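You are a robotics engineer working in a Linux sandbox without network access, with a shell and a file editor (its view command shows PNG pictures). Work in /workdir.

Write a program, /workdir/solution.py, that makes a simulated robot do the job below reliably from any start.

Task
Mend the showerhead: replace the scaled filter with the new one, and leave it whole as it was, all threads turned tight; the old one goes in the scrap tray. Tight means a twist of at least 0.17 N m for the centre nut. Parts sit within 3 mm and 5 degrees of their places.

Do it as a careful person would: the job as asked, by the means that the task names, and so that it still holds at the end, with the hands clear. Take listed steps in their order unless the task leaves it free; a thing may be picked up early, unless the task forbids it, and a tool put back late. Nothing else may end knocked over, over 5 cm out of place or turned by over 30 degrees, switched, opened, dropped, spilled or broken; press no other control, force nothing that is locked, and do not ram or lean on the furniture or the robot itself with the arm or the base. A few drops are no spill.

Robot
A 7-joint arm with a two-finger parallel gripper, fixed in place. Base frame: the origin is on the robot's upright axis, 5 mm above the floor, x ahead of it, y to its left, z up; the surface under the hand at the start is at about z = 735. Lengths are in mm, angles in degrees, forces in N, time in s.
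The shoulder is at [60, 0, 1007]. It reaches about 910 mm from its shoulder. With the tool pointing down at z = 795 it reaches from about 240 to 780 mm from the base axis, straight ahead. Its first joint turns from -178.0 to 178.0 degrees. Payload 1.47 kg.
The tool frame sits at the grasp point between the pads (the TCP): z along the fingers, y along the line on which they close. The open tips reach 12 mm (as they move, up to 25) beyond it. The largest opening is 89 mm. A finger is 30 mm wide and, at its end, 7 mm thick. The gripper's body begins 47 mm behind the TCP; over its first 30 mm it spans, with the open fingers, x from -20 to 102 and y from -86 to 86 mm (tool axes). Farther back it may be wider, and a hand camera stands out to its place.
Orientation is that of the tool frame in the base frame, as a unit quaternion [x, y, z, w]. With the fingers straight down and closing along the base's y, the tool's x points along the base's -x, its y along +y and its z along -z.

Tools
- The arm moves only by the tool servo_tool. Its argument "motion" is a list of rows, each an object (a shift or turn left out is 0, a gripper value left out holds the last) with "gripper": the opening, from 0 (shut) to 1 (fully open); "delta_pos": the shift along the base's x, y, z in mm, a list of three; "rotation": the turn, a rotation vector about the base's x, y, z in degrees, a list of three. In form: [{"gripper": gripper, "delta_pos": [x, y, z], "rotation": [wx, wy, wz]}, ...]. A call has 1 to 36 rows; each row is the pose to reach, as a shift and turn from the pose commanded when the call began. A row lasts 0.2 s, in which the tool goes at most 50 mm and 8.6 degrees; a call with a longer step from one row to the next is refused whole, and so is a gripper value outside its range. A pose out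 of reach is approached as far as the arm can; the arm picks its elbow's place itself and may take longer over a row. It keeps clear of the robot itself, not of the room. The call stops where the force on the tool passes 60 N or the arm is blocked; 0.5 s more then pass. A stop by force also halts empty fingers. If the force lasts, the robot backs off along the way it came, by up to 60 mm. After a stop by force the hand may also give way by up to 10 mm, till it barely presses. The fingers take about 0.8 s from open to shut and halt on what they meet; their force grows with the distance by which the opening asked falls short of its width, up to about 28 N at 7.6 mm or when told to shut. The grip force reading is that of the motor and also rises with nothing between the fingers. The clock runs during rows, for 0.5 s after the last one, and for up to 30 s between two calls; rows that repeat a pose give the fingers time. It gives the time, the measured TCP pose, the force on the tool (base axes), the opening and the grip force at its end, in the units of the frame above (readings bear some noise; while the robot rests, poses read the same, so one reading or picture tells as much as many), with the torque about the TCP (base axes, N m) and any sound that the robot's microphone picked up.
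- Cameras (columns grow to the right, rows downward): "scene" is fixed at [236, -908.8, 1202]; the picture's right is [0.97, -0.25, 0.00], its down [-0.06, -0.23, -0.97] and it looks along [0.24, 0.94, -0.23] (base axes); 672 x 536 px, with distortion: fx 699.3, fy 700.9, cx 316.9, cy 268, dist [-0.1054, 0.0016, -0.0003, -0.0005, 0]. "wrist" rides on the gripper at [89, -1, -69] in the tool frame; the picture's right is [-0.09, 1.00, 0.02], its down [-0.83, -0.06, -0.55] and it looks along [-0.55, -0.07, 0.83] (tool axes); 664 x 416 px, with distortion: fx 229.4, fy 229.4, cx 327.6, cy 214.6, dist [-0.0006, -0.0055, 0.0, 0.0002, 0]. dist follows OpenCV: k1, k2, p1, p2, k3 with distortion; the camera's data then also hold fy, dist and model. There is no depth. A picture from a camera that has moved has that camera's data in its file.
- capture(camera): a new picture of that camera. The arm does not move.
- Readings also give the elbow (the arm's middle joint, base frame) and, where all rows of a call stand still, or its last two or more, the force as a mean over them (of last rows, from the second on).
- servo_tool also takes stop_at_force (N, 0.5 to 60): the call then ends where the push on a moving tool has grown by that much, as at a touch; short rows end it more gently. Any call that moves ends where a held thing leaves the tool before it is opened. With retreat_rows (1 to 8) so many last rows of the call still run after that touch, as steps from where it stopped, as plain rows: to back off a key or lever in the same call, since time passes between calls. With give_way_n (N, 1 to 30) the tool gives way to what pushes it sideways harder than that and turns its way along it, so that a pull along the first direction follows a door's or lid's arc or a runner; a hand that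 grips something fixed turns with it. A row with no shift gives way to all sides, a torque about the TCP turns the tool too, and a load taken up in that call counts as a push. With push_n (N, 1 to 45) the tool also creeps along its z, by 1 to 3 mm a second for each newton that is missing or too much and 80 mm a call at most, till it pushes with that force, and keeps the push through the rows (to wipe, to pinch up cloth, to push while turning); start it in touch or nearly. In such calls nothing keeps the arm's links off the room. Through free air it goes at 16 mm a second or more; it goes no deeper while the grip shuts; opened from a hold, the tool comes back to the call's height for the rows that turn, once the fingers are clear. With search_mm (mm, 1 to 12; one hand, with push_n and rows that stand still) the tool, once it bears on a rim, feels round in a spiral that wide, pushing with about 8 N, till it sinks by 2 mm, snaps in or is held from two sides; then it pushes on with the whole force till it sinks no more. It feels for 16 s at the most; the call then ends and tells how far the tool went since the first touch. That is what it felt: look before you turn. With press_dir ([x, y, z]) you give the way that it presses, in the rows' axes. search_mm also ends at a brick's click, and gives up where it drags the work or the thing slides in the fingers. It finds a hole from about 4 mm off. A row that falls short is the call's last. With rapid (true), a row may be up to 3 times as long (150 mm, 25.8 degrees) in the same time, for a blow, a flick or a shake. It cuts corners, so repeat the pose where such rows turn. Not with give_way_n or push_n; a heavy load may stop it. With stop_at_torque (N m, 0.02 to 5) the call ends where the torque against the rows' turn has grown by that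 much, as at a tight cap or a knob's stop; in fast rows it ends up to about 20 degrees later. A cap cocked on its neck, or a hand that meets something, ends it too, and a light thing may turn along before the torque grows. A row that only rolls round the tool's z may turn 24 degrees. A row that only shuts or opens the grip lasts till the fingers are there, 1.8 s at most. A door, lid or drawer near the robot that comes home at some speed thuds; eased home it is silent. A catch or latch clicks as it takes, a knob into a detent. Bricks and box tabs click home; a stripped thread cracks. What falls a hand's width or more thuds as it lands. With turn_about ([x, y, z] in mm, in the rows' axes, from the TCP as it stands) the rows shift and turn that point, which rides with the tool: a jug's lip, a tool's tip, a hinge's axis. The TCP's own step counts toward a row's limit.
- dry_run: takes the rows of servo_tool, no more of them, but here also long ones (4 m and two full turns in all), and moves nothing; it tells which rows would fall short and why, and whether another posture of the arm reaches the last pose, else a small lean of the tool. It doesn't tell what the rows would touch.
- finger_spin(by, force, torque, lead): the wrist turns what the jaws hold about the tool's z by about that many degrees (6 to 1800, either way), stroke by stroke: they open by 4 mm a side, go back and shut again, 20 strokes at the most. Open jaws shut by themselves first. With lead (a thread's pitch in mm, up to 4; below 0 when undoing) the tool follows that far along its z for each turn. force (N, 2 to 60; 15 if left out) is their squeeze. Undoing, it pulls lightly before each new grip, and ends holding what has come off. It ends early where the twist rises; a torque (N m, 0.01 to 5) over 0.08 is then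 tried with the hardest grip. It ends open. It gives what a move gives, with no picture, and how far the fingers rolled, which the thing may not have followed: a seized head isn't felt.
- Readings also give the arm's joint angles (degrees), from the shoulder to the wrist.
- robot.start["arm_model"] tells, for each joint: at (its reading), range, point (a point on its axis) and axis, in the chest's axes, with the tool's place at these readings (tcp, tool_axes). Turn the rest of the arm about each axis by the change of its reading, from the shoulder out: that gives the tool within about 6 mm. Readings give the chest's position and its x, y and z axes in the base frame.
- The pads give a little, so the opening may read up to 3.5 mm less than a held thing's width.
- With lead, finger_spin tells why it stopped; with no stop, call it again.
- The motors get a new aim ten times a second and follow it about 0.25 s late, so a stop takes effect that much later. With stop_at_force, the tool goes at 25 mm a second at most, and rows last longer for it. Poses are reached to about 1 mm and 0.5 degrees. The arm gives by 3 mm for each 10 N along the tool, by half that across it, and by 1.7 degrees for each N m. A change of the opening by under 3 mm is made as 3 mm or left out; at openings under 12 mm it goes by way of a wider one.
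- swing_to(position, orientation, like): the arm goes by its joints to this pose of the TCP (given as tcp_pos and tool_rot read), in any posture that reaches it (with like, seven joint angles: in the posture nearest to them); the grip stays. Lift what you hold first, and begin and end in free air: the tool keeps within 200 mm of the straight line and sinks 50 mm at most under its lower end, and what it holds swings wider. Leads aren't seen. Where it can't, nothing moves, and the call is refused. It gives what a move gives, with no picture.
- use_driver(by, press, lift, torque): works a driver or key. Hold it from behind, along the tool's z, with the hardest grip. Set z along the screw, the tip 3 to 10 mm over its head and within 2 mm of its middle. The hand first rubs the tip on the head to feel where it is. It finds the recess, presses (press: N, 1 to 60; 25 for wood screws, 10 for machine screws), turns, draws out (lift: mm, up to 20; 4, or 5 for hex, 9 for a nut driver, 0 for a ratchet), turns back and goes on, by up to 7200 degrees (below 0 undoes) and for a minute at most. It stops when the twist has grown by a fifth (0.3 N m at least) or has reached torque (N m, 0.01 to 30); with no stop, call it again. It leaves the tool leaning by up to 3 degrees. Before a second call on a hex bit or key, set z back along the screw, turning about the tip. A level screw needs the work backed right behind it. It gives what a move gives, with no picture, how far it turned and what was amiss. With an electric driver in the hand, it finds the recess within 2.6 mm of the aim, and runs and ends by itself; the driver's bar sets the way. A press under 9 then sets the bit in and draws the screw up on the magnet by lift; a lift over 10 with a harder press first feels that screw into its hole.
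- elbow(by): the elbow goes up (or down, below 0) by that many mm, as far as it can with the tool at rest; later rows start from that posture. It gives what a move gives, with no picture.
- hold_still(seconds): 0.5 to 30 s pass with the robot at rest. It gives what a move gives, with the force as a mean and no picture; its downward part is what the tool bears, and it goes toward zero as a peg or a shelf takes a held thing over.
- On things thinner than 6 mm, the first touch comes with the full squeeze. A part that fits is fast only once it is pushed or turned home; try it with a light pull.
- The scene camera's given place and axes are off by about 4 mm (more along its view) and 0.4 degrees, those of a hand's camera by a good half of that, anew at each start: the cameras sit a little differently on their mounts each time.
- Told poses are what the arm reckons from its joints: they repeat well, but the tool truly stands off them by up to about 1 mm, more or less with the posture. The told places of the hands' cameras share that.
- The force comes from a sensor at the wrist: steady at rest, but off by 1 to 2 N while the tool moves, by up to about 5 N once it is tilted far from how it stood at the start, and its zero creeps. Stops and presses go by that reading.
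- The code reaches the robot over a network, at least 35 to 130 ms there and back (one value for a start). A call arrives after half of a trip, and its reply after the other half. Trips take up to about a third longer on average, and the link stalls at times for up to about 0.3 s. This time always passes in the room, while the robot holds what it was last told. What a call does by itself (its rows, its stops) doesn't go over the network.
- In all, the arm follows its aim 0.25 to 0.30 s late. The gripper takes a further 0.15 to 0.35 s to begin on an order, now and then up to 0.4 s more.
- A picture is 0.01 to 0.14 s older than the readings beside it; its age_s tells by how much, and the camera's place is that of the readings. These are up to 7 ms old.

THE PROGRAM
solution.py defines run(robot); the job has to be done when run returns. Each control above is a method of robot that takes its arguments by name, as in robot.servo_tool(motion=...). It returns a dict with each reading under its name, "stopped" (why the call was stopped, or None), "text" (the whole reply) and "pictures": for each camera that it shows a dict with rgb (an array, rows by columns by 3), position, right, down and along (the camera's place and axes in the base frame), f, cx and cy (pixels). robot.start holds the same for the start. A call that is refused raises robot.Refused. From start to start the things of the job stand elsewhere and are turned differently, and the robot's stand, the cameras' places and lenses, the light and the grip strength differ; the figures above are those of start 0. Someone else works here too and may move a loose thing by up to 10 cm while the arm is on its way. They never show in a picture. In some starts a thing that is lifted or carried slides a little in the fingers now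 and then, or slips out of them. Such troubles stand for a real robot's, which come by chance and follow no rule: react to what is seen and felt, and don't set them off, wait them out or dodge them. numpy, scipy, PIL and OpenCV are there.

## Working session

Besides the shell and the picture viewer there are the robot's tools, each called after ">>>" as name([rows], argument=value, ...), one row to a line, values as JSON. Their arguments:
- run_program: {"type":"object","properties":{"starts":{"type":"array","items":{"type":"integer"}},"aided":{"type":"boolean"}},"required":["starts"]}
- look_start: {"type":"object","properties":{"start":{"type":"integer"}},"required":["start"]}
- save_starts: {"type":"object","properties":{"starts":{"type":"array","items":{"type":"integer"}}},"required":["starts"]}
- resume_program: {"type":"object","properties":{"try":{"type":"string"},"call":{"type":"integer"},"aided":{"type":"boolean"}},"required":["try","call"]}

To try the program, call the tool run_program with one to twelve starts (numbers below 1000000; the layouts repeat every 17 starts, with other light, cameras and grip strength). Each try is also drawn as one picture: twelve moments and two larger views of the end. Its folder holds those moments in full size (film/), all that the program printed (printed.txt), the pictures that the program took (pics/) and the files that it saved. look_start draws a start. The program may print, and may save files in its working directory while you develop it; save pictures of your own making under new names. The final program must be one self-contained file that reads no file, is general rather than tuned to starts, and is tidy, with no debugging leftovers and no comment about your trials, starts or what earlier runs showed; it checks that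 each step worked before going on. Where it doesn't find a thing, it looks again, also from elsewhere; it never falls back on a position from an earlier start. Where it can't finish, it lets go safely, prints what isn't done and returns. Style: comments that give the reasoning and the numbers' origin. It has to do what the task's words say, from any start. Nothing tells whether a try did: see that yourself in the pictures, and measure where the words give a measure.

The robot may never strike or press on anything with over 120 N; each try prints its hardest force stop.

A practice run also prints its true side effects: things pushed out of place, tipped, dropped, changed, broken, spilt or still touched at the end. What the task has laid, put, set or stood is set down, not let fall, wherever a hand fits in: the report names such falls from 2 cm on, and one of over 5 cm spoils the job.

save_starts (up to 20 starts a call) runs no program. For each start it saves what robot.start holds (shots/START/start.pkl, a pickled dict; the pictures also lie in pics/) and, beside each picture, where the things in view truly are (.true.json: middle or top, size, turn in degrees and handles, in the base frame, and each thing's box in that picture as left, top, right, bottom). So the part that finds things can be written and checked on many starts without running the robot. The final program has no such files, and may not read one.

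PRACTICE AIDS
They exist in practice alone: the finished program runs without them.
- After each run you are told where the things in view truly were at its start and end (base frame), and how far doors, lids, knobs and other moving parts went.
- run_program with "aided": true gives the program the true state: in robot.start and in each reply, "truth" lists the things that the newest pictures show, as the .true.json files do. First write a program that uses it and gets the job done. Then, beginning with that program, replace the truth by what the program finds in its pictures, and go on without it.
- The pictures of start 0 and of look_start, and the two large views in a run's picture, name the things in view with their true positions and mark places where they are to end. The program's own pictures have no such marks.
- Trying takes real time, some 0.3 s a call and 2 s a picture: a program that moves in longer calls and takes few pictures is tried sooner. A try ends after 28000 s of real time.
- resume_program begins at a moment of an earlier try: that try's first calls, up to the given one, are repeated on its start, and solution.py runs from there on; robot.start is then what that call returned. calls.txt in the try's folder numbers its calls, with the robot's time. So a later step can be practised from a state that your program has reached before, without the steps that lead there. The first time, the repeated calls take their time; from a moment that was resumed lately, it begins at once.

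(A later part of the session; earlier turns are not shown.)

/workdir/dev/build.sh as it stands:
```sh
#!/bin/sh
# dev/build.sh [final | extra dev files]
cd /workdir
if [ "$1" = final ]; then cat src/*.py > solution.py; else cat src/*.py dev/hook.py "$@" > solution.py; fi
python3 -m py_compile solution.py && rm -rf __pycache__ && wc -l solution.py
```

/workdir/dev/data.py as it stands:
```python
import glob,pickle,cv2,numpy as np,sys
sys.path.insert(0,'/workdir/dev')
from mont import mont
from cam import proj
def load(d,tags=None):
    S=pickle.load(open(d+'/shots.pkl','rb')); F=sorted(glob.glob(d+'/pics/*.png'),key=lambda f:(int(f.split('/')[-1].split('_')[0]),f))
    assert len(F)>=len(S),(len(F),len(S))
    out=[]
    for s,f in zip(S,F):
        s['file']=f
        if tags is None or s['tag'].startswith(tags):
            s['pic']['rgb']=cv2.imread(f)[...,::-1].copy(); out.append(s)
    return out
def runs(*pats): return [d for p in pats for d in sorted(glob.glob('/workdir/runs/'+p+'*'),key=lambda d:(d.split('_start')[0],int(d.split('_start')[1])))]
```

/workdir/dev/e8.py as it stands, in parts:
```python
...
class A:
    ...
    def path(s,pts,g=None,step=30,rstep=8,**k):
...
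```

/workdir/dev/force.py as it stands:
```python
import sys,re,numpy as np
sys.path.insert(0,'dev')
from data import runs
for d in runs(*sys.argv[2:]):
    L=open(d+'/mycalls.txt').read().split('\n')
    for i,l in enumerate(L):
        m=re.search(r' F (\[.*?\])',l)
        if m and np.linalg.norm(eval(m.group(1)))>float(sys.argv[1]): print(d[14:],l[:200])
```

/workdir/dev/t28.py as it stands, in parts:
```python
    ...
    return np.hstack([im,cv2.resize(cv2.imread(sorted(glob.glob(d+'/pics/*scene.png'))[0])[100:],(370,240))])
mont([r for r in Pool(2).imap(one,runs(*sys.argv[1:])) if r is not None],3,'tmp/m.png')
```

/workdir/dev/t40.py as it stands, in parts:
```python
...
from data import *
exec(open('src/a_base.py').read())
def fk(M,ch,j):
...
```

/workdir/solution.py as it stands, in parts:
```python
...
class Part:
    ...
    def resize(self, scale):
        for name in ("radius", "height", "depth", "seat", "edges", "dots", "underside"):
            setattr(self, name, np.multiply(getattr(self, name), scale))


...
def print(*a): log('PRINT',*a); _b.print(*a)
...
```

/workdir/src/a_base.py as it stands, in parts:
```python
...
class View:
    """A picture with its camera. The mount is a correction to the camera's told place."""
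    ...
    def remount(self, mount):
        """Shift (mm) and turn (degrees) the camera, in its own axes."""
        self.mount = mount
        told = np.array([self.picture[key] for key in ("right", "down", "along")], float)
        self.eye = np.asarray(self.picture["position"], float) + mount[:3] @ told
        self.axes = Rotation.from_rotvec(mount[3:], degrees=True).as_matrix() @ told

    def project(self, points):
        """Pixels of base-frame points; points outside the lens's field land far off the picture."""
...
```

>>> run_program(starts=[182,183,184,187,188,189,190,191,192,196,213,237])

```text
start 182: the program ran to its end; ended at 832 s after 514 calls; force stops 0; side effects: none; picture: runs/040_start182/film.png
truly, at the start (base frame, mm): filter middle [638.0, -349.0, 757.0], turned -148.0 degrees; spray face middle [389.0, -452.0, 806.0], turned -120.0 degrees; centre nut middle [389.0, -452.0, 827.0], turned -120.0 degrees; scrap top [527.0, -495.0, 748.0], turned -77.0 degrees; tumbler middle [281.0, -311.0, 790.0], turned -144.0 degrees; tumbler middle [490.0, -270.0, 790.0], turned -113.0 degrees; scrap tray middle [527.0, -495.0, 756.0], turned -77.0 degrees
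truly, at the end (base frame, mm): spray face middle [389.0, -452.0, 806.0], turned -120.0 degrees; centre nut middle [389.0, -452.0, 827.0], turned 8.0 degrees; scaled filter middle [528.0, -495.0, 761.0], turned -121.0 degrees; scrap top [527.0, -495.0, 748.0], turned -77.0 degrees; tumbler middle [281.0, -311.0, 790.0], turned -144.0 degrees; scrap tray middle [527.0, -495.0, 756.0], turned -77.0 degrees; tumbler middle [490.0, -270.0, 790.0], turned -113.0 degrees; leaflet middle [675.0, -623.0, 875.0], turned -123.0 degrees
The centre nut is down on the face and tight at 0.39 N m.
The showerhead is mended.

start 183: the program ran to its end; ended at 829 s after 522 calls; force stops 0; side effects: none; picture: runs/040_start183/film.png
truly, at the start (base frame, mm): filter middle [587.0, 349.0, 750.0], turned -47.0 degrees; spray face middle [535.0, 222.0, 797.0], turned -75.0 degrees; centre nut middle [535.0, 222.0, 817.0], turned 32.0 degrees; scrap top [743.0, -13.0, 740.0], turned -76.0 degrees; emptied perforated bin middle [701.0, 569.0, 917.0], turned -3.0 degrees
truly, at the end (base frame, mm): spray face middle [535.0, 222.0, 797.0], turned -76.0 degrees; centre nut middle [535.0, 222.0, 817.0], turned 159.0 degrees; scaled filter middle [741.0, -10.0, 753.0], turned -76.0 degrees; scrap top [743.0, -13.0, 740.0], turned -76.0 degrees; scrap tray middle [743.0, -13.0, 748.0], turned -76.0 degrees; emptied perforated bin middle [701.0, 569.0, 917.0], turned -3.0 degrees; leaflet middle [920.0, 235.0, 871.0], turned -83.0 degrees
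The centre nut is down on the face and tight at 0.41 N m.
The showerhead is mended.

start 184: the program ran to its end; ended at 890 s after 550 calls; force stops 0; side effects: none; picture: runs/040_start184/film.png
truly, at the start (base frame, mm): filter middle [459.0, 130.0, 748.0], turned -126.0 degrees; spray face middle [607.0, 269.0, 798.0], turned -99.0 degrees; centre nut middle [607.0, 269.0, 820.0], turned 10.0 degrees; scrap top [745.0, 273.0, 738.0], turned 160.0 degrees; tumbler middle [419.0, 346.0, 780.0], turned 9.0 degrees; tumbler middle [693.0, 55.0, 780.0], turned 146.0 degrees
truly, at the end (base frame, mm): spray face middle [608.0, 270.0, 798.0], turned -98.0 degrees; centre nut middle [607.0, 269.0, 820.0], turned 101.0 degrees; scaled filter middle [743.0, 271.0, 752.0], turned -99.0 degrees; scrap top [745.0, 273.0, 738.0], turned 160.0 degrees; scrap tray middle [745.0, 273.0, 747.0], turned 160.0 degrees; tumbler middle [419.0, 346.0, 780.0], turned 9.0 degrees; tumbler middle [693.0, 55.0, 780.0], turned 146.0 degrees; leaflet middle [988.0, 202.0, 864.0], turned -94.0 degrees
The centre nut is down on the face and tight at 0.38 N m.
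The showerhead is mended.

start 187: the program ran to its end; ended at 887 s after 536 calls; force stops 0; side effects: none; picture: runs/040_start187/film.png
truly, at the start (base frame, mm): filter middle [464.0, 285.0, 749.0], turned -76.0 degrees; spray face middle [568.0, 317.0, 800.0], turned -80.0 degrees; centre nut middle [568.0, 317.0, 822.0], turned 40.0 degrees; scrap top [733.0, 103.0, 739.0], turned -93.0 degrees; toilet roll middle [501.0, 501.0, 784.0], turned 78.0 degrees
truly, at the end (base frame, mm): spray face middle [568.0, 317.0, 800.0], turned -75.0 degrees; centre nut middle [568.0, 317.0, 821.0], turned 3.0 degrees; scaled filter middle [732.0, 105.0, 753.0], turned -80.0 degrees; scrap top [733.0, 103.0, 739.0], turned -93.0 degrees; toilet roll middle [501.0, 501.0, 784.0], turned 78.0 degrees; leaflet middle [803.0, 439.0, 876.0], turned -83.0 degrees; scrap tray middle [733.0, 103.0, 747.0], turned -93.0 degrees; tumbler middle [531.0, -9.0, 781.0], turned 117.0 degrees
The centre nut is down on the face and tight at 0.39 N m.
The showerhead is mended.

start 188: the program ran to its end; ended at 881 s after 555 calls; force stops 0; side effects: none; picture: runs/040_start188/film.png
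truly, at the start (base frame, mm): filter middle [507.0, 559.0, 764.0], turned 5.0 degrees; spray face middle [539.0, 398.0, 815.0], turned -89.0 degrees; centre nut middle [539.0, 398.0, 837.0], turned 92.0 degrees; scrap top [662.0, 137.0, 754.0], turned -78.0 degrees; toilet roll middle [400.0, 253.0, 799.0], turned 34.0 degrees
truly, at the end (base frame, mm): spray face middle [539.0, 398.0, 815.0], turned -89.0 degrees; centre nut middle [539.0, 398.0, 837.0], turned 134.0 degrees; scaled filter middle [663.0, 137.0, 768.0], turned -89.0 degrees; scrap top [662.0, 137.0, 754.0], turned -78.0 degrees; toilet roll middle [400.0, 253.0, 799.0], turned 34.0 degrees; scrap tray middle [662.0, 137.0, 762.0], turned -78.0 degrees; leaflet middle [879.0, 314.0, 886.0], turned -81.0 degrees
The centre nut is down on the face and tight at 0.43 N m.
The showerhead is mended.

start 189: the program ran to its end; ended at 850 s after 512 calls; force stops 0; side effects: none; picture: runs/040_start189/film.png
truly, at the start (base frame, mm): filter middle [478.0, 154.0, 759.0], turned 61.0 degrees; spray face middle [599.0, 147.0, 808.0], turned -98.0 degrees; centre nut middle [599.0, 147.0, 829.0], turned -166.0 degrees; scrap top [711.0, -109.0, 749.0], turned -109.0 degrees
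truly, at the end (base frame, mm): spray face middle [599.0, 147.0, 808.0], turned -101.0 degrees; centre nut middle [599.0, 147.0, 829.0], turned -78.0 degrees; scaled filter middle [711.0, -110.0, 763.0], turned -98.0 degrees; scrap top [711.0, -109.0, 749.0], turned -109.0 degrees; toilet roll middle [656.0, 309.0, 794.0], turned 157.0 degrees; leaflet middle [930.0, 169.0, 887.0], turned -91.0 degrees; tumbler middle [495.0, -128.0, 791.0], turned 41.0 degrees; scrap tray middle [711.0, -109.0, 757.0], turned -109.0 degrees
Mishap: the centre nut slipped out of the fingers.
The centre nut is down on the face and tight at 0.41 N m.
The showerhead is mended.

start 190: the program ran to its end; ended at 795 s after 501 calls; force stops 0; side effects: none; picture: runs/040_start190/film.png
truly, at the start (base frame, mm): filter middle [489.0, 339.0, 750.0], turned -103.0 degrees; spray face middle [579.0, 278.0, 798.0], turned -97.0 degrees; centre nut middle [579.0, 278.0, 819.0], turned 171.0 degrees; scrap top [684.0, 15.0, 741.0], turned -102.0 degrees; toilet roll middle [322.0, 232.0, 786.0], turned 165.0 degrees
truly, at the end (base frame, mm): spray face middle [579.0, 279.0, 798.0], turned -97.0 degrees; centre nut middle [579.0, 278.0, 819.0], turned 23.0 degrees; scaled filter middle [688.0, 17.0, 754.0], turned -97.0 degrees; scrap top [685.0, 15.0, 741.0], turned -102.0 degrees; toilet roll middle [322.0, 232.0, 786.0], turned 165.0 degrees; leaflet middle [863.0, 114.0, 863.0], turned -100.0 degrees; brown bottle middle [474.0, -7.0, 798.0], turned 140.0 degrees; scrap tray middle [685.0, 15.0, 750.0], turned -102.0 degrees
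The centre nut is down on the face and tight at 0.36 N m.
The showerhead is mended.

start 191: the program ran to its end; ended at 744 s after 474 calls; force stops 0; side effects: none; picture: runs/040_start191/film.png
truly, at the start (base frame, mm): filter middle [631.0, 300.0, 755.0], turned 66.0 degrees; spray face middle [526.0, 32.0, 805.0], turned -90.0 degrees; centre nut middle [526.0, 32.0, 828.0], turned -45.0 degrees; scrap top [648.0, -238.0, 745.0], turned -80.0 degrees; perforated bin middle [390.0, -345.0, 921.0], turned 141.0 degrees
truly, at the end (base frame, mm): spray face middle [527.0, 32.0, 805.0], turned -90.0 degrees; centre nut middle [526.0, 32.0, 827.0], turned 54.0 degrees; scaled filter middle [649.0, -237.0, 759.0], turned -90.0 degrees; scrap top [648.0, -238.0, 745.0], turned -80.0 degrees; tumbler middle [491.0, 216.0, 787.0], turned 124.0 degrees; leaflet middle [850.0, 34.0, 876.0], turned -91.0 degrees; scrap tray middle [648.0, -238.0, 753.0], turned -80.0 degrees; perforated bin middle [390.0, -345.0, 921.0], turned 141.0 degrees
The centre nut is down on the face and tight at 0.43 N m.
The showerhead is mended.

start 192: the program ran to its end; ended at 834 s after 530 calls; force stops 0; side effects: none; picture: runs/040_start192/film.png
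truly, at the start (base frame, mm): filter middle [491.0, 596.0, 761.0], turned 42.0 degrees; spray face middle [541.0, 388.0, 812.0], turned -75.0 degrees; centre nut middle [541.0, 388.0, 836.0], turned -94.0 degrees; scrap top [746.0, 150.0, 751.0], turned -80.0 degrees; junior shampoo bottle middle [634.0, -34.0, 849.0], turned 145.0 degrees; scrap tray middle [746.0, 150.0, 759.0], turned -80.0 degrees
truly, at the end (base frame, mm): spray face middle [542.0, 388.0, 812.0], turned -75.0 degrees; centre nut middle [541.0, 388.0, 834.0], turned 156.0 degrees; scaled filter middle [750.0, 150.0, 765.0], turned -75.0 degrees; scrap top [746.0, 150.0, 751.0], turned -80.0 degrees; leaflet middle [792.0, 566.0, 873.0], turned -72.0 degrees; scrap tray middle [746.0, 150.0, 759.0], turned -80.0 degrees
The centre nut is down on the face and tight at 0.40 N m.
The showerhead is mended.

start 196: the program ran to its end; ended at 813 s after 504 calls; force stops 0; side effects: none; picture: runs/040_start196/film.png
truly, at the start (base frame, mm): filter middle [332.0, 577.0, 748.0], turned -81.0 degrees; spray face middle [472.0, 471.0, 798.0], turned -77.0 degrees; centre nut middle [472.0, 471.0, 822.0], turned -6.0 degrees; scrap top [670.0, 242.0, 738.0], turned -87.0 degrees; shower gel bottle middle [263.0, 426.0, 827.0], turned -14.0 degrees; tumbler middle [456.0, 212.0, 780.0], turned -2.0 degrees; spray bottle middle [211.0, 659.0, 869.0], turned -48.0 degrees; scrap tray middle [670.0, 242.0, 746.0], turned -87.0 degrees
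truly, at the end (base frame, mm): spray face middle [472.0, 471.0, 798.0], turned -76.0 degrees; centre nut middle [472.0, 471.0, 820.0], turned 13.0 degrees; scaled filter middle [667.0, 245.0, 752.0], turned -77.0 degrees; scrap top [671.0, 242.0, 738.0], turned -87.0 degrees; shower gel bottle middle [263.0, 426.0, 827.0], turned -14.0 degrees; tumbler middle [456.0, 212.0, 780.0], turned -2.0 degrees; spray bottle middle [211.0, 659.0, 869.0], turned -48.0 degrees; leaflet middle [792.0, 496.0, 868.0], turned -72.0 degrees; scrap tray middle [671.0, 242.0, 746.0], turned -87.0 degrees
The centre nut is down on the face and tight at 0.39 N m.
The showerhead is mended.

start 213: the program ran to its end; ended at 846 s after 524 calls; force stops 0; side effects: none; picture: runs/040_start213/film.png
truly, at the start (base frame, mm): filter middle [332.0, 577.0, 748.0], turned -81.0 degrees; spray face middle [471.0, 471.0, 798.0], turned -77.0 degrees; centre nut middle [471.0, 471.0, 822.0], turned -6.0 degrees; scrap top [670.0, 242.0, 738.0], turned -86.0 degrees; spray bottle middle [354.0, 296.0, 869.0], turned -26.0 degrees; scrap tray middle [670.0, 242.0, 746.0], turned -86.0 degrees
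truly, at the end (base frame, mm): spray face middle [472.0, 471.0, 798.0], turned -76.0 degrees; centre nut middle [471.0, 471.0, 820.0], turned -177.0 degrees; scaled filter middle [668.0, 244.0, 752.0], turned -77.0 degrees; scrap top [670.0, 242.0, 738.0], turned -86.0 degrees; spray bottle middle [354.0, 296.0, 869.0], turned -26.0 degrees; leaflet middle [792.0, 497.0, 868.0], turned -72.0 degrees; scrap tray middle [670.0, 242.0, 746.0], turned -86.0 degrees
The centre nut is down on the face and tight at 0.37 N m.
The showerhead is mended.

start 237: the program ran to its end; ended at 884 s after 560 calls; force stops 0; side effects: none; picture: runs/040_start237/film.png
truly, at the start (base frame, mm): filter middle [596.0, 446.0, 758.0], turned 101.0 degrees; spray face middle [507.0, 442.0, 805.0], turned -79.0 degrees; centre nut middle [507.0, 442.0, 825.0], turned -79.0 degrees; scrap top [667.0, 220.0, 749.0], turned -88.0 degrees; tumbler middle [421.0, 254.0, 791.0], turned 86.0 degrees
truly, at the end (base frame, mm): spray face middle [507.0, 442.0, 805.0], turned -149.0 degrees; centre nut middle [507.0, 442.0, 825.0], turned 84.0 degrees; scaled filter middle [670.0, 220.0, 762.0], turned -79.0 degrees; scrap top [667.0, 220.0, 749.0], turned -88.0 degrees; tumbler middle [421.0, 254.0, 791.0], turned 86.0 degrees; leaflet middle [754.0, 561.0, 886.0], turned -91.0 degrees; scrap tray middle [667.0, 220.0, 757.0], turned -88.0 degrees
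The centre nut is down on the face and tight at 0.38 N m.
The showerhead is mended.
```

```bash
cd /workdir; python3 dev/force.py 13 040 | cut -c1-170 | head; grep -h "SUM" runs/040*/log.txt | cut -c1-150; grep "^way" runs/040*/log.txt | awk '$3<6' | sed 's/np.int64//g'; grep -h "stopped\|out of reach\|leant" runs/040*/mycalls.txt | cut -c1-200 | head; grep "choose_grip spray\|grip/release" runs/040_start237/mycalls.txt | cut -c1-100; dev/build.sh final; awk 'length>120' solution.py | wc -l; grep -n -i "truth\|pickle\|open(\|hook\|debug\|trial" solution.py; python3 - <<'E'
import ast,re
s=open('/workdir/solution.py').read(); t=ast.parse(s)
names=[n.name for n in ast.walk(t) if isinstance(n,(ast.FunctionDef,ast.ClassDef))]+[n.id for a in t.body if isinstance(a,ast.Assign) for x in a.targets for n in ast.walk(x) if isinstance(n,ast.Name)]
print('unused:',[n for n in names if len(re.findall(r'\b'+n+r'\b',s))<2])
E
cp solution.py bak/040/solution_final.py
```

```text
SUM calls 514 t 831.5 j [ 76.  37.  21. 116.] swivel 0 elbow 69 F 9 tw 8 [0.05, 0.29, 0.26, 0.13, 0.35, 0.39, 0.45]
SUM calls 522 t 829.2 j [ 41.  22.  16. 117.] swivel 0 elbow 45 F 7 tw 18 [0.31, 0.22, 0.19, 0.29, 0.34, 0.41, 0.46]
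SUM calls 550 t 890.3 j [ 39.  33.  22. 117.] swivel 0 elbow 66 F 10 tw 7 [0.14, 0.18, 0.24, 0.27, 0.36, 0.41, 0.38]
SUM calls 536 t 887.4 j [ 45.  29.  19. 115.] swivel 0 elbow 57 F 8 tw 7 [0.24, 0.0, 0.28, 0.29, 0.37, 0.4, 0.39]
SUM calls 555 t 880.6 j [ 56.  26.  19. 114.] swivel 0 elbow 53 F 8 tw 8 [0.07, 0.09, 0.29, 0.27, 0.34, 0.43, 0.43]
SUM calls 512 t 850.0 j [ 33.  28.  12. 135.] swivel 0 elbow 38 F 10 tw 14 [0.22, 0.15, 0.24, 0.32, 0.37, 0.41, 0.43]
SUM calls 501 t 794.6 j [ 44.  27.  21. 128.] swivel 0 elbow 56 F 11 tw 12 [0.16, 0.21, 0.23, 0.31, 0.35, 0.36, 0.36]
SUM calls 474 t 744.0 j [ 36.  29.  16. 121.] swivel 0 elbow 42 F 9 tw 13 [0.17, 0.19, 0.3, 0.3, 0.43, 0.4, 0.43]
SUM calls 530 t 834.1 j [ 52.  30.  20. 116.] swivel 0 elbow 59 F 12 tw 7 [0.17, 0.2, 0.24, 0.25, 0.37, 0.4, 0.46]
SUM calls 504 t 813.1 j [ 61.  37.  26. 118.] swivel 0 elbow 75 F 12 tw 10 [0.06, 0.3, 0.18, 0.32, 0.41, 0.39, 0.35]
SUM calls 524 t 845.5 j [ 62.  29.  22. 114.] swivel 0 elbow 61 F 10 tw 22 [0.19, 0.19, 0.08, 0.24, 0.38, 0.37, 0.37]
SUM calls 560 t 883.7 j [ 57.  31.  26. 115.] swivel 0 elbow 65 F 10 tw 16 [0.13, 0.25, 0.27, 0.35, 0.38, 0.21, 0.4]
359 serv fit/move 570.2 (([388.8,-452.3,841.4,-54.,0.]),([-1.5,1.5,-8.7])) F [0.4, -0.3, 0.7] Tz 0.01 o 43.9 j3 -12.9 mean force: [-0.28, 0.48, 4.61] the tool went since the first touch: [-1.3, 1.7, 0
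368 serv lift/take 584.1 (([516.2,242.8,798.8,75.2,0.]),([0.1,-0.3,-0.5])) F [-1.0, -0.4, 0.1] Tz 0.01 o 0.0 j3 16.6 stopped in row 4: the held thing left the tool; the commanded pose is now the measu
254 serv grip/release 388.3 (([405.5,393.5,774.1,134.7,0.]),([0.4,-0.3,0.])) F [0.2, 0.1, -0.2] Tz 0
# choose_grip spray face [507.12 441.88 826.07  44.66   0.  ] roll 0
295 serv grip/release 455.8 (([369.,501.9,779.1,44.7,0.]),([0.1,-0.1,0.])) F [0.2, 0.0, -0.4] Tz 0.0
312 serv grip/release 482.2 (([296.9,429.8,769.9,44.7,0.]),([0.2,-0.1,-0.1])) F [0.3, 0.2, -0.5] Tz 
331 serv grip/release 512.9 (([669.8,220.,787.5,14.7,0.]),([0.2,-0.2,-0.1])) F [0.1, -0.1, -0.3] Tz 
359 serv grip/release 557.6 (([507.5,442.6,819.9,154.7,0.]),([0.3,-0.8,-0.])) F [0.2, 0.1, -0.5] Tz 
383 serv grip/release 591.3 (([506.8,442.,830.6,44.7,0.]),([0.3,0.3,-0.1])) F [0.3, -0.3, -0.7] Tz 0
# choose_grip spray face [369.03 501.75 779.44  44.66   0.  ] roll -14
409 serv grip/release 627.3 (([507.6,442.2,826.1,44.6,-0.1]),([0.2,-0.7,0.])) F [0.3, 0.0, -0.5] Tz 
435 serv grip/release 665.5 (([506.,442.7,848.6,-45.5,-0.]),([0.7,-1.9,-1.6])) F [0.0, 0.1, -0.5] Tz
1599 solution.py
0
630:    def in_the_open(self, part, centre):
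1215:        if self.room.in_the_open(part, centre):         # with nothing to lean on, it rests on an end or its side
unused: ['run']
```

>>> run_program(starts=[301,302,303,304,305,306,307,308,309,310,312,315])

```text
start 301: the program ran to its end; ended at 866 s after 545 calls; force stops 0; side effects: none; picture: runs/041_start301/film.png
truly, at the start (base frame, mm): filter middle [638.0, -349.0, 757.0], turned -148.0 degrees; spray face middle [389.0, -452.0, 806.0], turned -120.0 degrees; centre nut middle [389.0, -452.0, 827.0], turned -120.0 degrees; scrap top [528.0, -495.0, 748.0], turned -77.0 degrees; tumbler middle [281.0, -311.0, 790.0], turned -144.0 degrees; scrap tray middle [528.0, -495.0, 756.0], turned -77.0 degrees
truly, at the end (base frame, mm): spray face middle [389.0, -452.0, 806.0], turned -120.0 degrees; centre nut middle [389.0, -452.0, 827.0], turned -25.0 degrees; scaled filter middle [530.0, -499.0, 761.0], turned -121.0 degrees; scrap top [528.0, -495.0, 748.0], turned -77.0 degrees; tumbler middle [281.0, -311.0, 790.0], turned -144.0 degrees; scrap tray middle [528.0, -495.0, 756.0], turned -77.0 degrees; leaflet middle [675.0, -623.0, 875.0], turned -123.0 degrees
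The centre nut is down on the face and tight at 0.37 N m.
The showerhead is mended.

start 302: the program ran to its end; ended at 804 s after 519 calls; force stops 0; side effects: none; picture: runs/041_start302/film.png
truly, at the start (base frame, mm): filter middle [587.0, 349.0, 750.0], turned -47.0 degrees; spray face middle [535.0, 221.0, 797.0], turned -75.0 degrees; centre nut middle [535.0, 221.0, 817.0], turned 32.0 degrees; scrap top [743.0, -14.0, 740.0], turned -76.0 degrees; toilet roll middle [473.0, -78.0, 786.0], turned 110.0 degrees; scrap tray middle [743.0, -14.0, 748.0], turned -76.0 degrees
truly, at the end (base frame, mm): spray face middle [536.0, 221.0, 797.0], turned -76.0 degrees; centre nut middle [535.0, 221.0, 817.0], turned 136.0 degrees; scaled filter middle [741.0, -12.0, 753.0], turned -77.0 degrees; scrap top [743.0, -14.0, 740.0], turned -76.0 degrees; toilet roll middle [473.0, -78.0, 786.0], turned 110.0 degrees; scrap tray middle [743.0, -14.0, 748.0], turned -76.0 degrees; leaflet middle [920.0, 235.0, 871.0], turned -83.0 degrees
The centre nut is down on the face and tight at 0.40 N m.
The showerhead is mended.

start 303: the program ran to its end; ended at 832 s after 553 calls; force stops 0; side effects: none; picture: runs/041_start303/film.png
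truly, at the start (base frame, mm): filter middle [459.0, 130.0, 748.0], turned -126.0 degrees; spray face middle [607.0, 269.0, 798.0], turned -99.0 degrees; centre nut middle [607.0, 269.0, 820.0], turned 10.0 degrees; scrap top [745.0, 273.0, 738.0], turned 160.0 degrees; emptied perforated bin middle [779.0, -209.0, 914.0], turned 167.0 degrees; toilet roll middle [710.0, 41.0, 783.0], turned -88.0 degrees
truly, at the end (base frame, mm): spray face middle [607.0, 269.0, 798.0], turned -100.0 degrees; centre nut middle [607.0, 269.0, 820.0], turned 96.0 degrees; scaled filter middle [740.0, 273.0, 752.0], turned -99.0 degrees; scrap top [745.0, 273.0, 738.0], turned 160.0 degrees; scrap tray middle [745.0, 273.0, 747.0], turned 160.0 degrees; toilet roll middle [710.0, 41.0, 783.0], turned -88.0 degrees; leaflet middle [988.0, 202.0, 864.0], turned -94.0 degrees
The centre nut is down on the face and tight at 0.43 N m.
The showerhead is mended.

start 304: the program ran to its end; ended at 943 s after 579 calls; force stops 0; side effects: none; picture: runs/041_start304/film.png
truly, at the start (base frame, mm): filter middle [558.0, 357.0, 754.0], turned 154.0 degrees; spray face middle [533.0, 244.0, 803.0], turned -91.0 degrees; centre nut middle [533.0, 244.0, 825.0], turned 120.0 degrees; scrap top [664.0, -25.0, 745.0], turned -87.0 degrees
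truly, at the end (base frame, mm): spray face middle [533.0, 244.0, 803.0], turned -91.0 degrees; centre nut middle [533.0, 244.0, 824.0], turned 1.0 degrees; scaled filter middle [661.0, -21.0, 758.0], turned -90.0 degrees; scrap top [664.0, -25.0, 745.0], turned -87.0 degrees; junior shampoo bottle middle [387.0, 241.0, 843.0], turned 106.0 degrees; leaflet middle [775.0, 356.0, 884.0], turned -93.0 degrees; scrap tray middle [664.0, -25.0, 753.0], turned -87.0 degrees
Mishap: the fingers didn't get a proper hold of the centre nut.
The centre nut is down on the face and tight at 0.42 N m.
The showerhead is mended.

start 305: the program ran to its end; ended at 1458 s after 939 calls; force stops 0; side effects: none; picture: runs/041_start305/film.png
truly, at the start (base frame, mm): filter middle [596.0, 446.0, 758.0], turned 101.0 degrees; spray face middle [507.0, 442.0, 805.0], turned -79.0 degrees; centre nut middle [507.0, 442.0, 825.0], turned -79.0 degrees; scrap top [667.0, 220.0, 749.0], turned -88.0 degrees; perforated bin middle [340.0, 342.0, 925.0], turned 41.0 degrees
truly, at the end (base frame, mm): spray face middle [506.0, 442.0, 805.0], turned -80.0 degrees; centre nut middle [507.0, 442.0, 825.0], turned -51.0 degrees; scaled filter middle [666.0, 221.0, 762.0], turned -89.0 degrees; scrap top [667.0, 220.0, 749.0], turned -88.0 degrees; perforated bin middle [340.0, 342.0, 925.0], turned 41.0 degrees; junior shampoo bottle middle [480.0, 683.0, 847.0], turned 104.0 degrees; leaflet middle [754.0, 561.0, 886.0], turned -91.0 degrees; scrap tray middle [667.0, 220.0, 757.0], turned -88.0 degrees
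The centre nut is down on the face and tight at 0.39 N m.
The showerhead is mended.

start 306: the program ran to its end; ended at 1187 s after 706 calls; force stops 0; side effects: none; picture: runs/041_start306/film.png
truly, at the start (base frame, mm): filter middle [464.0, 285.0, 749.0], turned -76.0 degrees; spray face middle [568.0, 317.0, 800.0], turned -80.0 degrees; centre nut middle [568.0, 317.0, 822.0], turned 40.0 degrees; scrap top [733.0, 103.0, 739.0], turned -93.0 degrees; tumbler middle [531.0, -9.0, 781.0], turned 117.0 degrees
truly, at the end (base frame, mm): spray face middle [569.0, 317.0, 800.0], turned -80.0 degrees; centre nut middle [568.0, 317.0, 821.0], turned -103.0 degrees; scaled filter middle [731.0, 108.0, 753.0], turned -80.0 degrees; scrap top [734.0, 103.0, 739.0], turned -93.0 degrees; toilet roll middle [501.0, 501.0, 784.0], turned 78.0 degrees; leaflet middle [803.0, 439.0, 876.0], turned -83.0 degrees; scrap tray middle [734.0, 103.0, 747.0], turned -93.0 degrees; tumbler middle [531.0, -9.0, 781.0], turned 117.0 degrees
Mishap: the spreader disc slipped out of the fingers.
Mishap: the new filter slipped out of the fingers.
Mishap: the centre nut slipped out of the fingers.
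The centre nut is down on the face and tight at 0.42 N m.
The showerhead is mended.

start 307: the program ran to its end; ended at 862 s after 554 calls; force stops 0; side effects: none; picture: runs/041_start307/film.png
truly, at the start (base frame, mm): filter middle [507.0, 559.0, 764.0], turned 5.0 degrees; spray face middle [539.0, 398.0, 815.0], turned -89.0 degrees; centre nut middle [539.0, 398.0, 837.0], turned 92.0 degrees; scrap top [662.0, 137.0, 754.0], turned -78.0 degrees; perforated bin middle [361.0, 805.0, 930.0], turned -95.0 degrees
truly, at the end (base frame, mm): spray face middle [539.0, 398.0, 815.0], turned -84.0 degrees; centre nut middle [539.0, 398.0, 837.0], turned 127.0 degrees; scaled filter middle [663.0, 137.0, 768.0], turned -89.0 degrees; scrap top [662.0, 137.0, 754.0], turned -78.0 degrees; scrap tray middle [662.0, 137.0, 762.0], turned -78.0 degrees; leaflet middle [879.0, 314.0, 886.0], turned -81.0 degrees
The centre nut is down on the face and tight at 0.44 N m.
The showerhead is mended.

start 308: the program ran to its end; ended at 747 s after 470 calls; force stops 0; side effects: none; picture: runs/041_start308/film.png
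truly, at the start (base frame, mm): filter middle [478.0, 154.0, 759.0], turned 61.0 degrees; spray face middle [599.0, 147.0, 808.0], turned -98.0 degrees; centre nut middle [599.0, 147.0, 829.0], turned -166.0 degrees; scrap top [711.0, -109.0, 749.0], turned -109.0 degrees; shower gel bottle middle [685.0, 307.0, 838.0], turned -124.0 degrees
truly, at the end (base frame, mm): spray face middle [599.0, 147.0, 808.0], turned -98.0 degrees; centre nut middle [599.0, 147.0, 829.0], turned 81.0 degrees; scaled filter middle [713.0, -110.0, 763.0], turned -98.0 degrees; scrap top [711.0, -109.0, 749.0], turned -109.0 degrees; shower gel bottle middle [685.0, 307.0, 838.0], turned -124.0 degrees; leaflet middle [930.0, 169.0, 887.0], turned -91.0 degrees; tumbler middle [495.0, -128.0, 791.0], turned 41.0 degrees; scrap tray middle [711.0, -109.0, 757.0], turned -109.0 degrees
The centre nut is down on the face and tight at 0.49 N m.
The showerhead is mended.

start 309: the program ran to its end; ended at 1091 s after 595 calls; force stops 0; side effects: none; picture: runs/041_start309/film.png
truly, at the start (base frame, mm): filter middle [489.0, 339.0, 750.0], turned -103.0 degrees; spray face middle [579.0, 278.0, 798.0], turned -97.0 degrees; centre nut middle [579.0, 278.0, 819.0], turned 171.0 degrees; scrap top [684.0, 15.0, 741.0], turned -102.0 degrees; shower gel bottle middle [444.0, 2.0, 830.0], turned 110.0 degrees; brown bottle middle [358.0, 264.0, 798.0], turned 140.0 degrees; junior shampoo bottle middle [520.0, 461.0, 840.0], turned -88.0 degrees
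truly, at the end (base frame, mm): spray face middle [578.0, 277.0, 798.0], turned -93.0 degrees; centre nut middle [579.0, 278.0, 819.0], turned 24.0 degrees; scaled filter middle [683.0, 16.0, 754.0], turned -97.0 degrees; scrap top [684.0, 15.0, 741.0], turned -102.0 degrees; junior shampoo bottle middle [520.0, 461.0, 840.0], turned -88.0 degrees; brown bottle middle [358.0, 264.0, 798.0], turned 140.0 degrees; shower gel bottle middle [444.0, 2.0, 830.0], turned 110.0 degrees; leaflet middle [863.0, 114.0, 863.0], turned -100.0 degrees; scrap tray middle [684.0, 15.0, 750.0], turned -102.0 degrees
Mishap: the spray face slipped out of the fingers.
The centre nut is down on the face and tight at 0.35 N m.
The showerhead is mended.

start 310: the program ran to its end; ended at 789 s after 493 calls; force stops 0; side effects: none; picture: runs/041_start310/film.png
truly, at the start (base frame, mm): filter middle [631.0, 300.0, 755.0], turned 66.0 degrees; spray face middle [526.0, 32.0, 805.0], turned -90.0 degrees; centre nut middle [526.0, 32.0, 828.0], turned -45.0 degrees; scrap top [648.0, -238.0, 745.0], turned -80.0 degrees; brown bottle middle [408.0, -259.0, 802.0], turned -179.0 degrees; tumbler middle [376.0, 158.0, 787.0], turned 171.0 degrees; scrap tray middle [648.0, -238.0, 753.0], turned -80.0 degrees
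truly, at the end (base frame, mm): spray face middle [526.0, 33.0, 805.0], turned -90.0 degrees; centre nut middle [526.0, 32.0, 827.0], turned 56.0 degrees; scaled filter middle [648.0, -237.0, 759.0], turned -90.0 degrees; scrap top [648.0, -238.0, 745.0], turned -80.0 degrees; tumbler middle [376.0, 158.0, 787.0], turned 171.0 degrees; leaflet middle [850.0, 34.0, 876.0], turned -91.0 degrees; brown bottle middle [408.0, -259.0, 802.0], turned -179.0 degrees; scrap tray middle [648.0, -238.0, 753.0], turned -80.0 degrees
The centre nut is down on the face and tight at 0.41 N m.
The showerhead is mended.

start 312: the program ran to its end; ended at 762 s after 467 calls; force stops 0; side effects: none; picture: runs/041_start312/film.png
truly, at the start (base frame, mm): filter middle [687.0, -298.0, 748.0], turned 24.0 degrees; spray face middle [508.0, -358.0, 798.0], turned -139.0 degrees; centre nut middle [508.0, -358.0, 821.0], turned 175.0 degrees; scrap top [407.0, -648.0, 739.0], turned -134.0 degrees; brown bottle middle [621.0, -102.0, 796.0], turned 127.0 degrees
truly, at the end (base frame, mm): spray face middle [509.0, -358.0, 798.0], turned -140.0 degrees; centre nut middle [508.0, -358.0, 820.0], turned 25.0 degrees; scaled filter middle [409.0, -647.0, 752.0], turned -140.0 degrees; scrap top [407.0, -648.0, 739.0], turned -134.0 degrees; brown bottle middle [621.0, -102.0, 796.0], turned 127.0 degrees; leaflet middle [806.0, -532.0, 874.0], turned -143.0 degrees; scrap tray middle [407.0, -648.0, 747.0], turned -134.0 degrees
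The centre nut is down on the face and tight at 0.40 N m.
The showerhead is mended.

start 315: the program ran to its end; ended at 797 s after 508 calls; force stops 0; side effects: none; picture: runs/041_start315/film.png
truly, at the start (base frame, mm): filter middle [332.0, 577.0, 748.0], turned -81.0 degrees; spray face middle [471.0, 471.0, 798.0], turned -77.0 degrees; centre nut middle [471.0, 471.0, 822.0], turned -6.0 degrees; scrap top [670.0, 242.0, 738.0], turned -86.0 degrees; spray bottle middle [354.0, 296.0, 869.0], turned -26.0 degrees
truly, at the end (base frame, mm): spray face middle [471.0, 472.0, 798.0], turned -76.0 degrees; centre nut middle [471.0, 471.0, 820.0], turned -129.0 degrees; scaled filter middle [669.0, 242.0, 752.0], turned -77.0 degrees; scrap top [670.0, 242.0, 738.0], turned -86.0 degrees; spray bottle middle [354.0, 296.0, 869.0], turned -26.0 degrees; leaflet middle [792.0, 497.0, 868.0], turned -72.0 degrees; scrap tray middle [670.0, 242.0, 746.0], turned -86.0 degrees
The centre nut is down on the face and tight at 0.38 N m.
The showerhead is mended.
```

```bash
cd /workdir; cat > dev/t43.py <<'E'
import sys,json; sys.path.insert(0,'dev')
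from data import *
exec(open('src/a_base.py').read())
H={301:(389,-452,806),302:(535,221,797),303:(607,269,798),304:(533,244,803),305:(507,442,805),306:(568,317,800),307:(539,398,815),308:(599,147,808),309:(579,278,798),310:(526,32,805),312:(508,-358,798),315:(471,471,798)}
cols=[]
for s,c in H.items():
    out=[]; c=np.array(c,float)
    for f in sorted(glob.glob(f'runs/041_start{s}/pics/*wrist.json'),key=lambda f:int(f.split('/')[-1].split('_')[0])):
        p=json.load(open(f))
        if np.linalg.norm(np.array(p['position'])-c)>185: continue
        im=cv2.imread(f[:-4]+'png'); p['rgb']=im; p.setdefault('f',p.get('fx'))
        q=View(p,dict(tcp_pos=c,tool_rot=[0,1,0,0],opening=0)).project(c)
        if abs(q[0]-330)<50 and abs(q[1]-235)<50: out.append(cv2.resize(cv2.getRectSubPix(im,(120,120),tuple(map(float,q))),(150,150)))
    col=np.vstack(out[-5:]); cv2.putText(col,str(s),(3,14),0,.5,(0,255,255),1); cols.append(col)
cv2.imwrite('tmp/m.png',np.hstack(cols))
E
python3 dev/t43.py; cmp solution.py runs/041_start315/solution.py && echo same
```

```text
same
```

View /workdir/tmp/m.png

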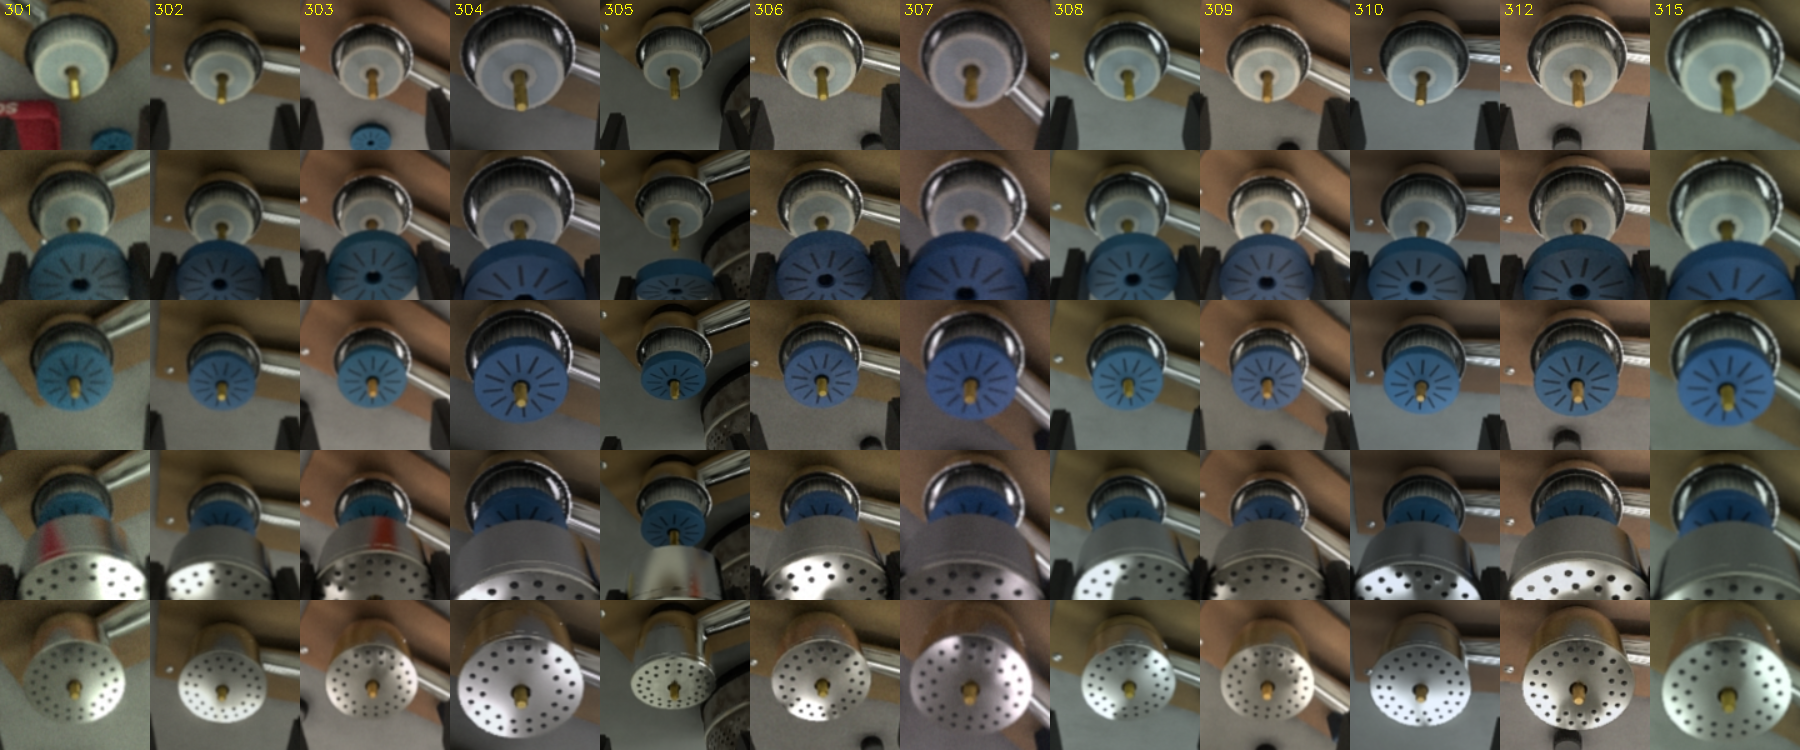

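View /workdir/runs/041_start306/film.png

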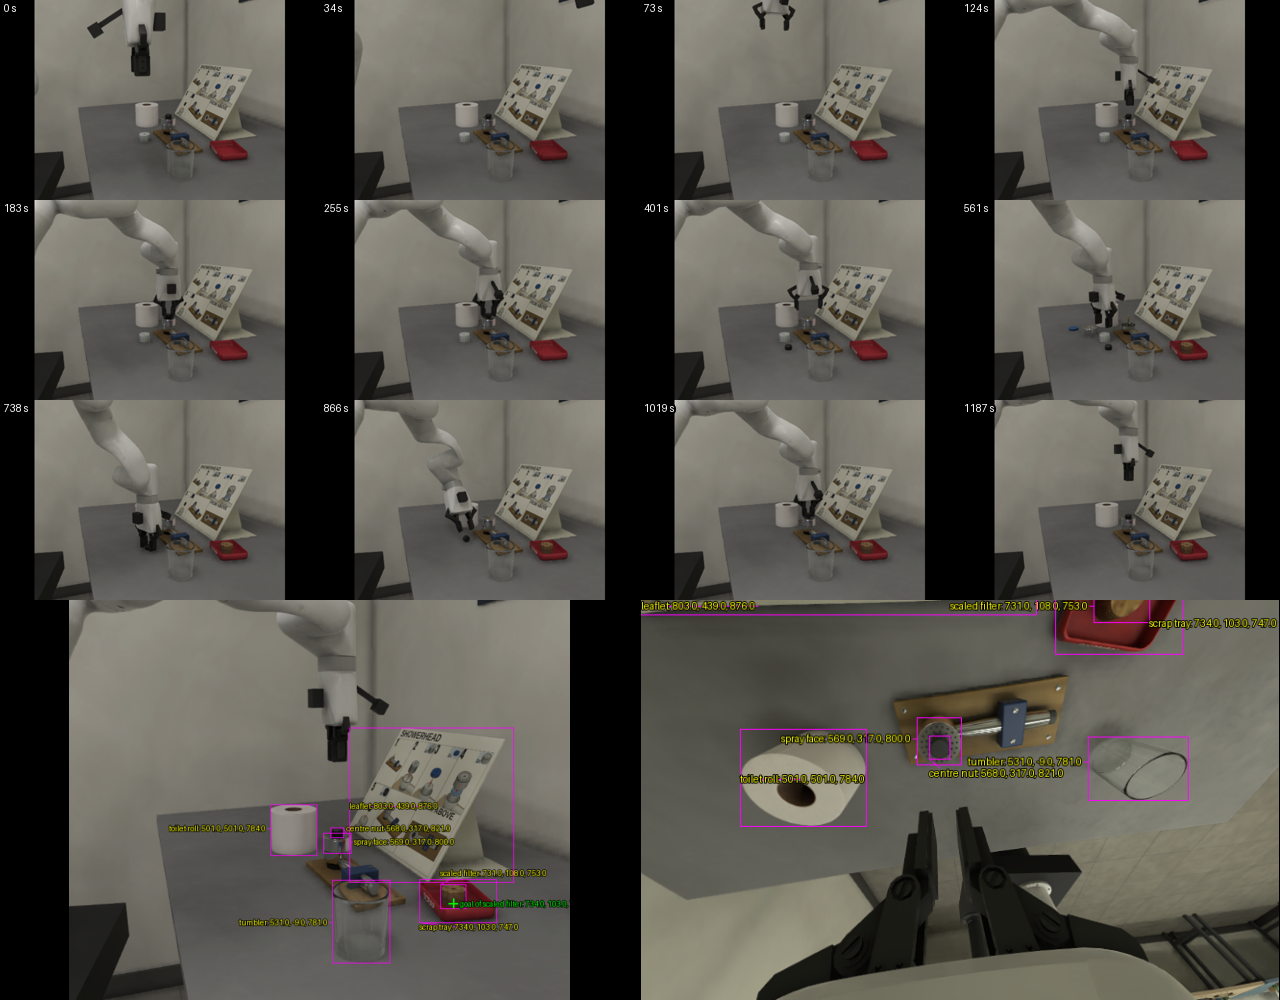

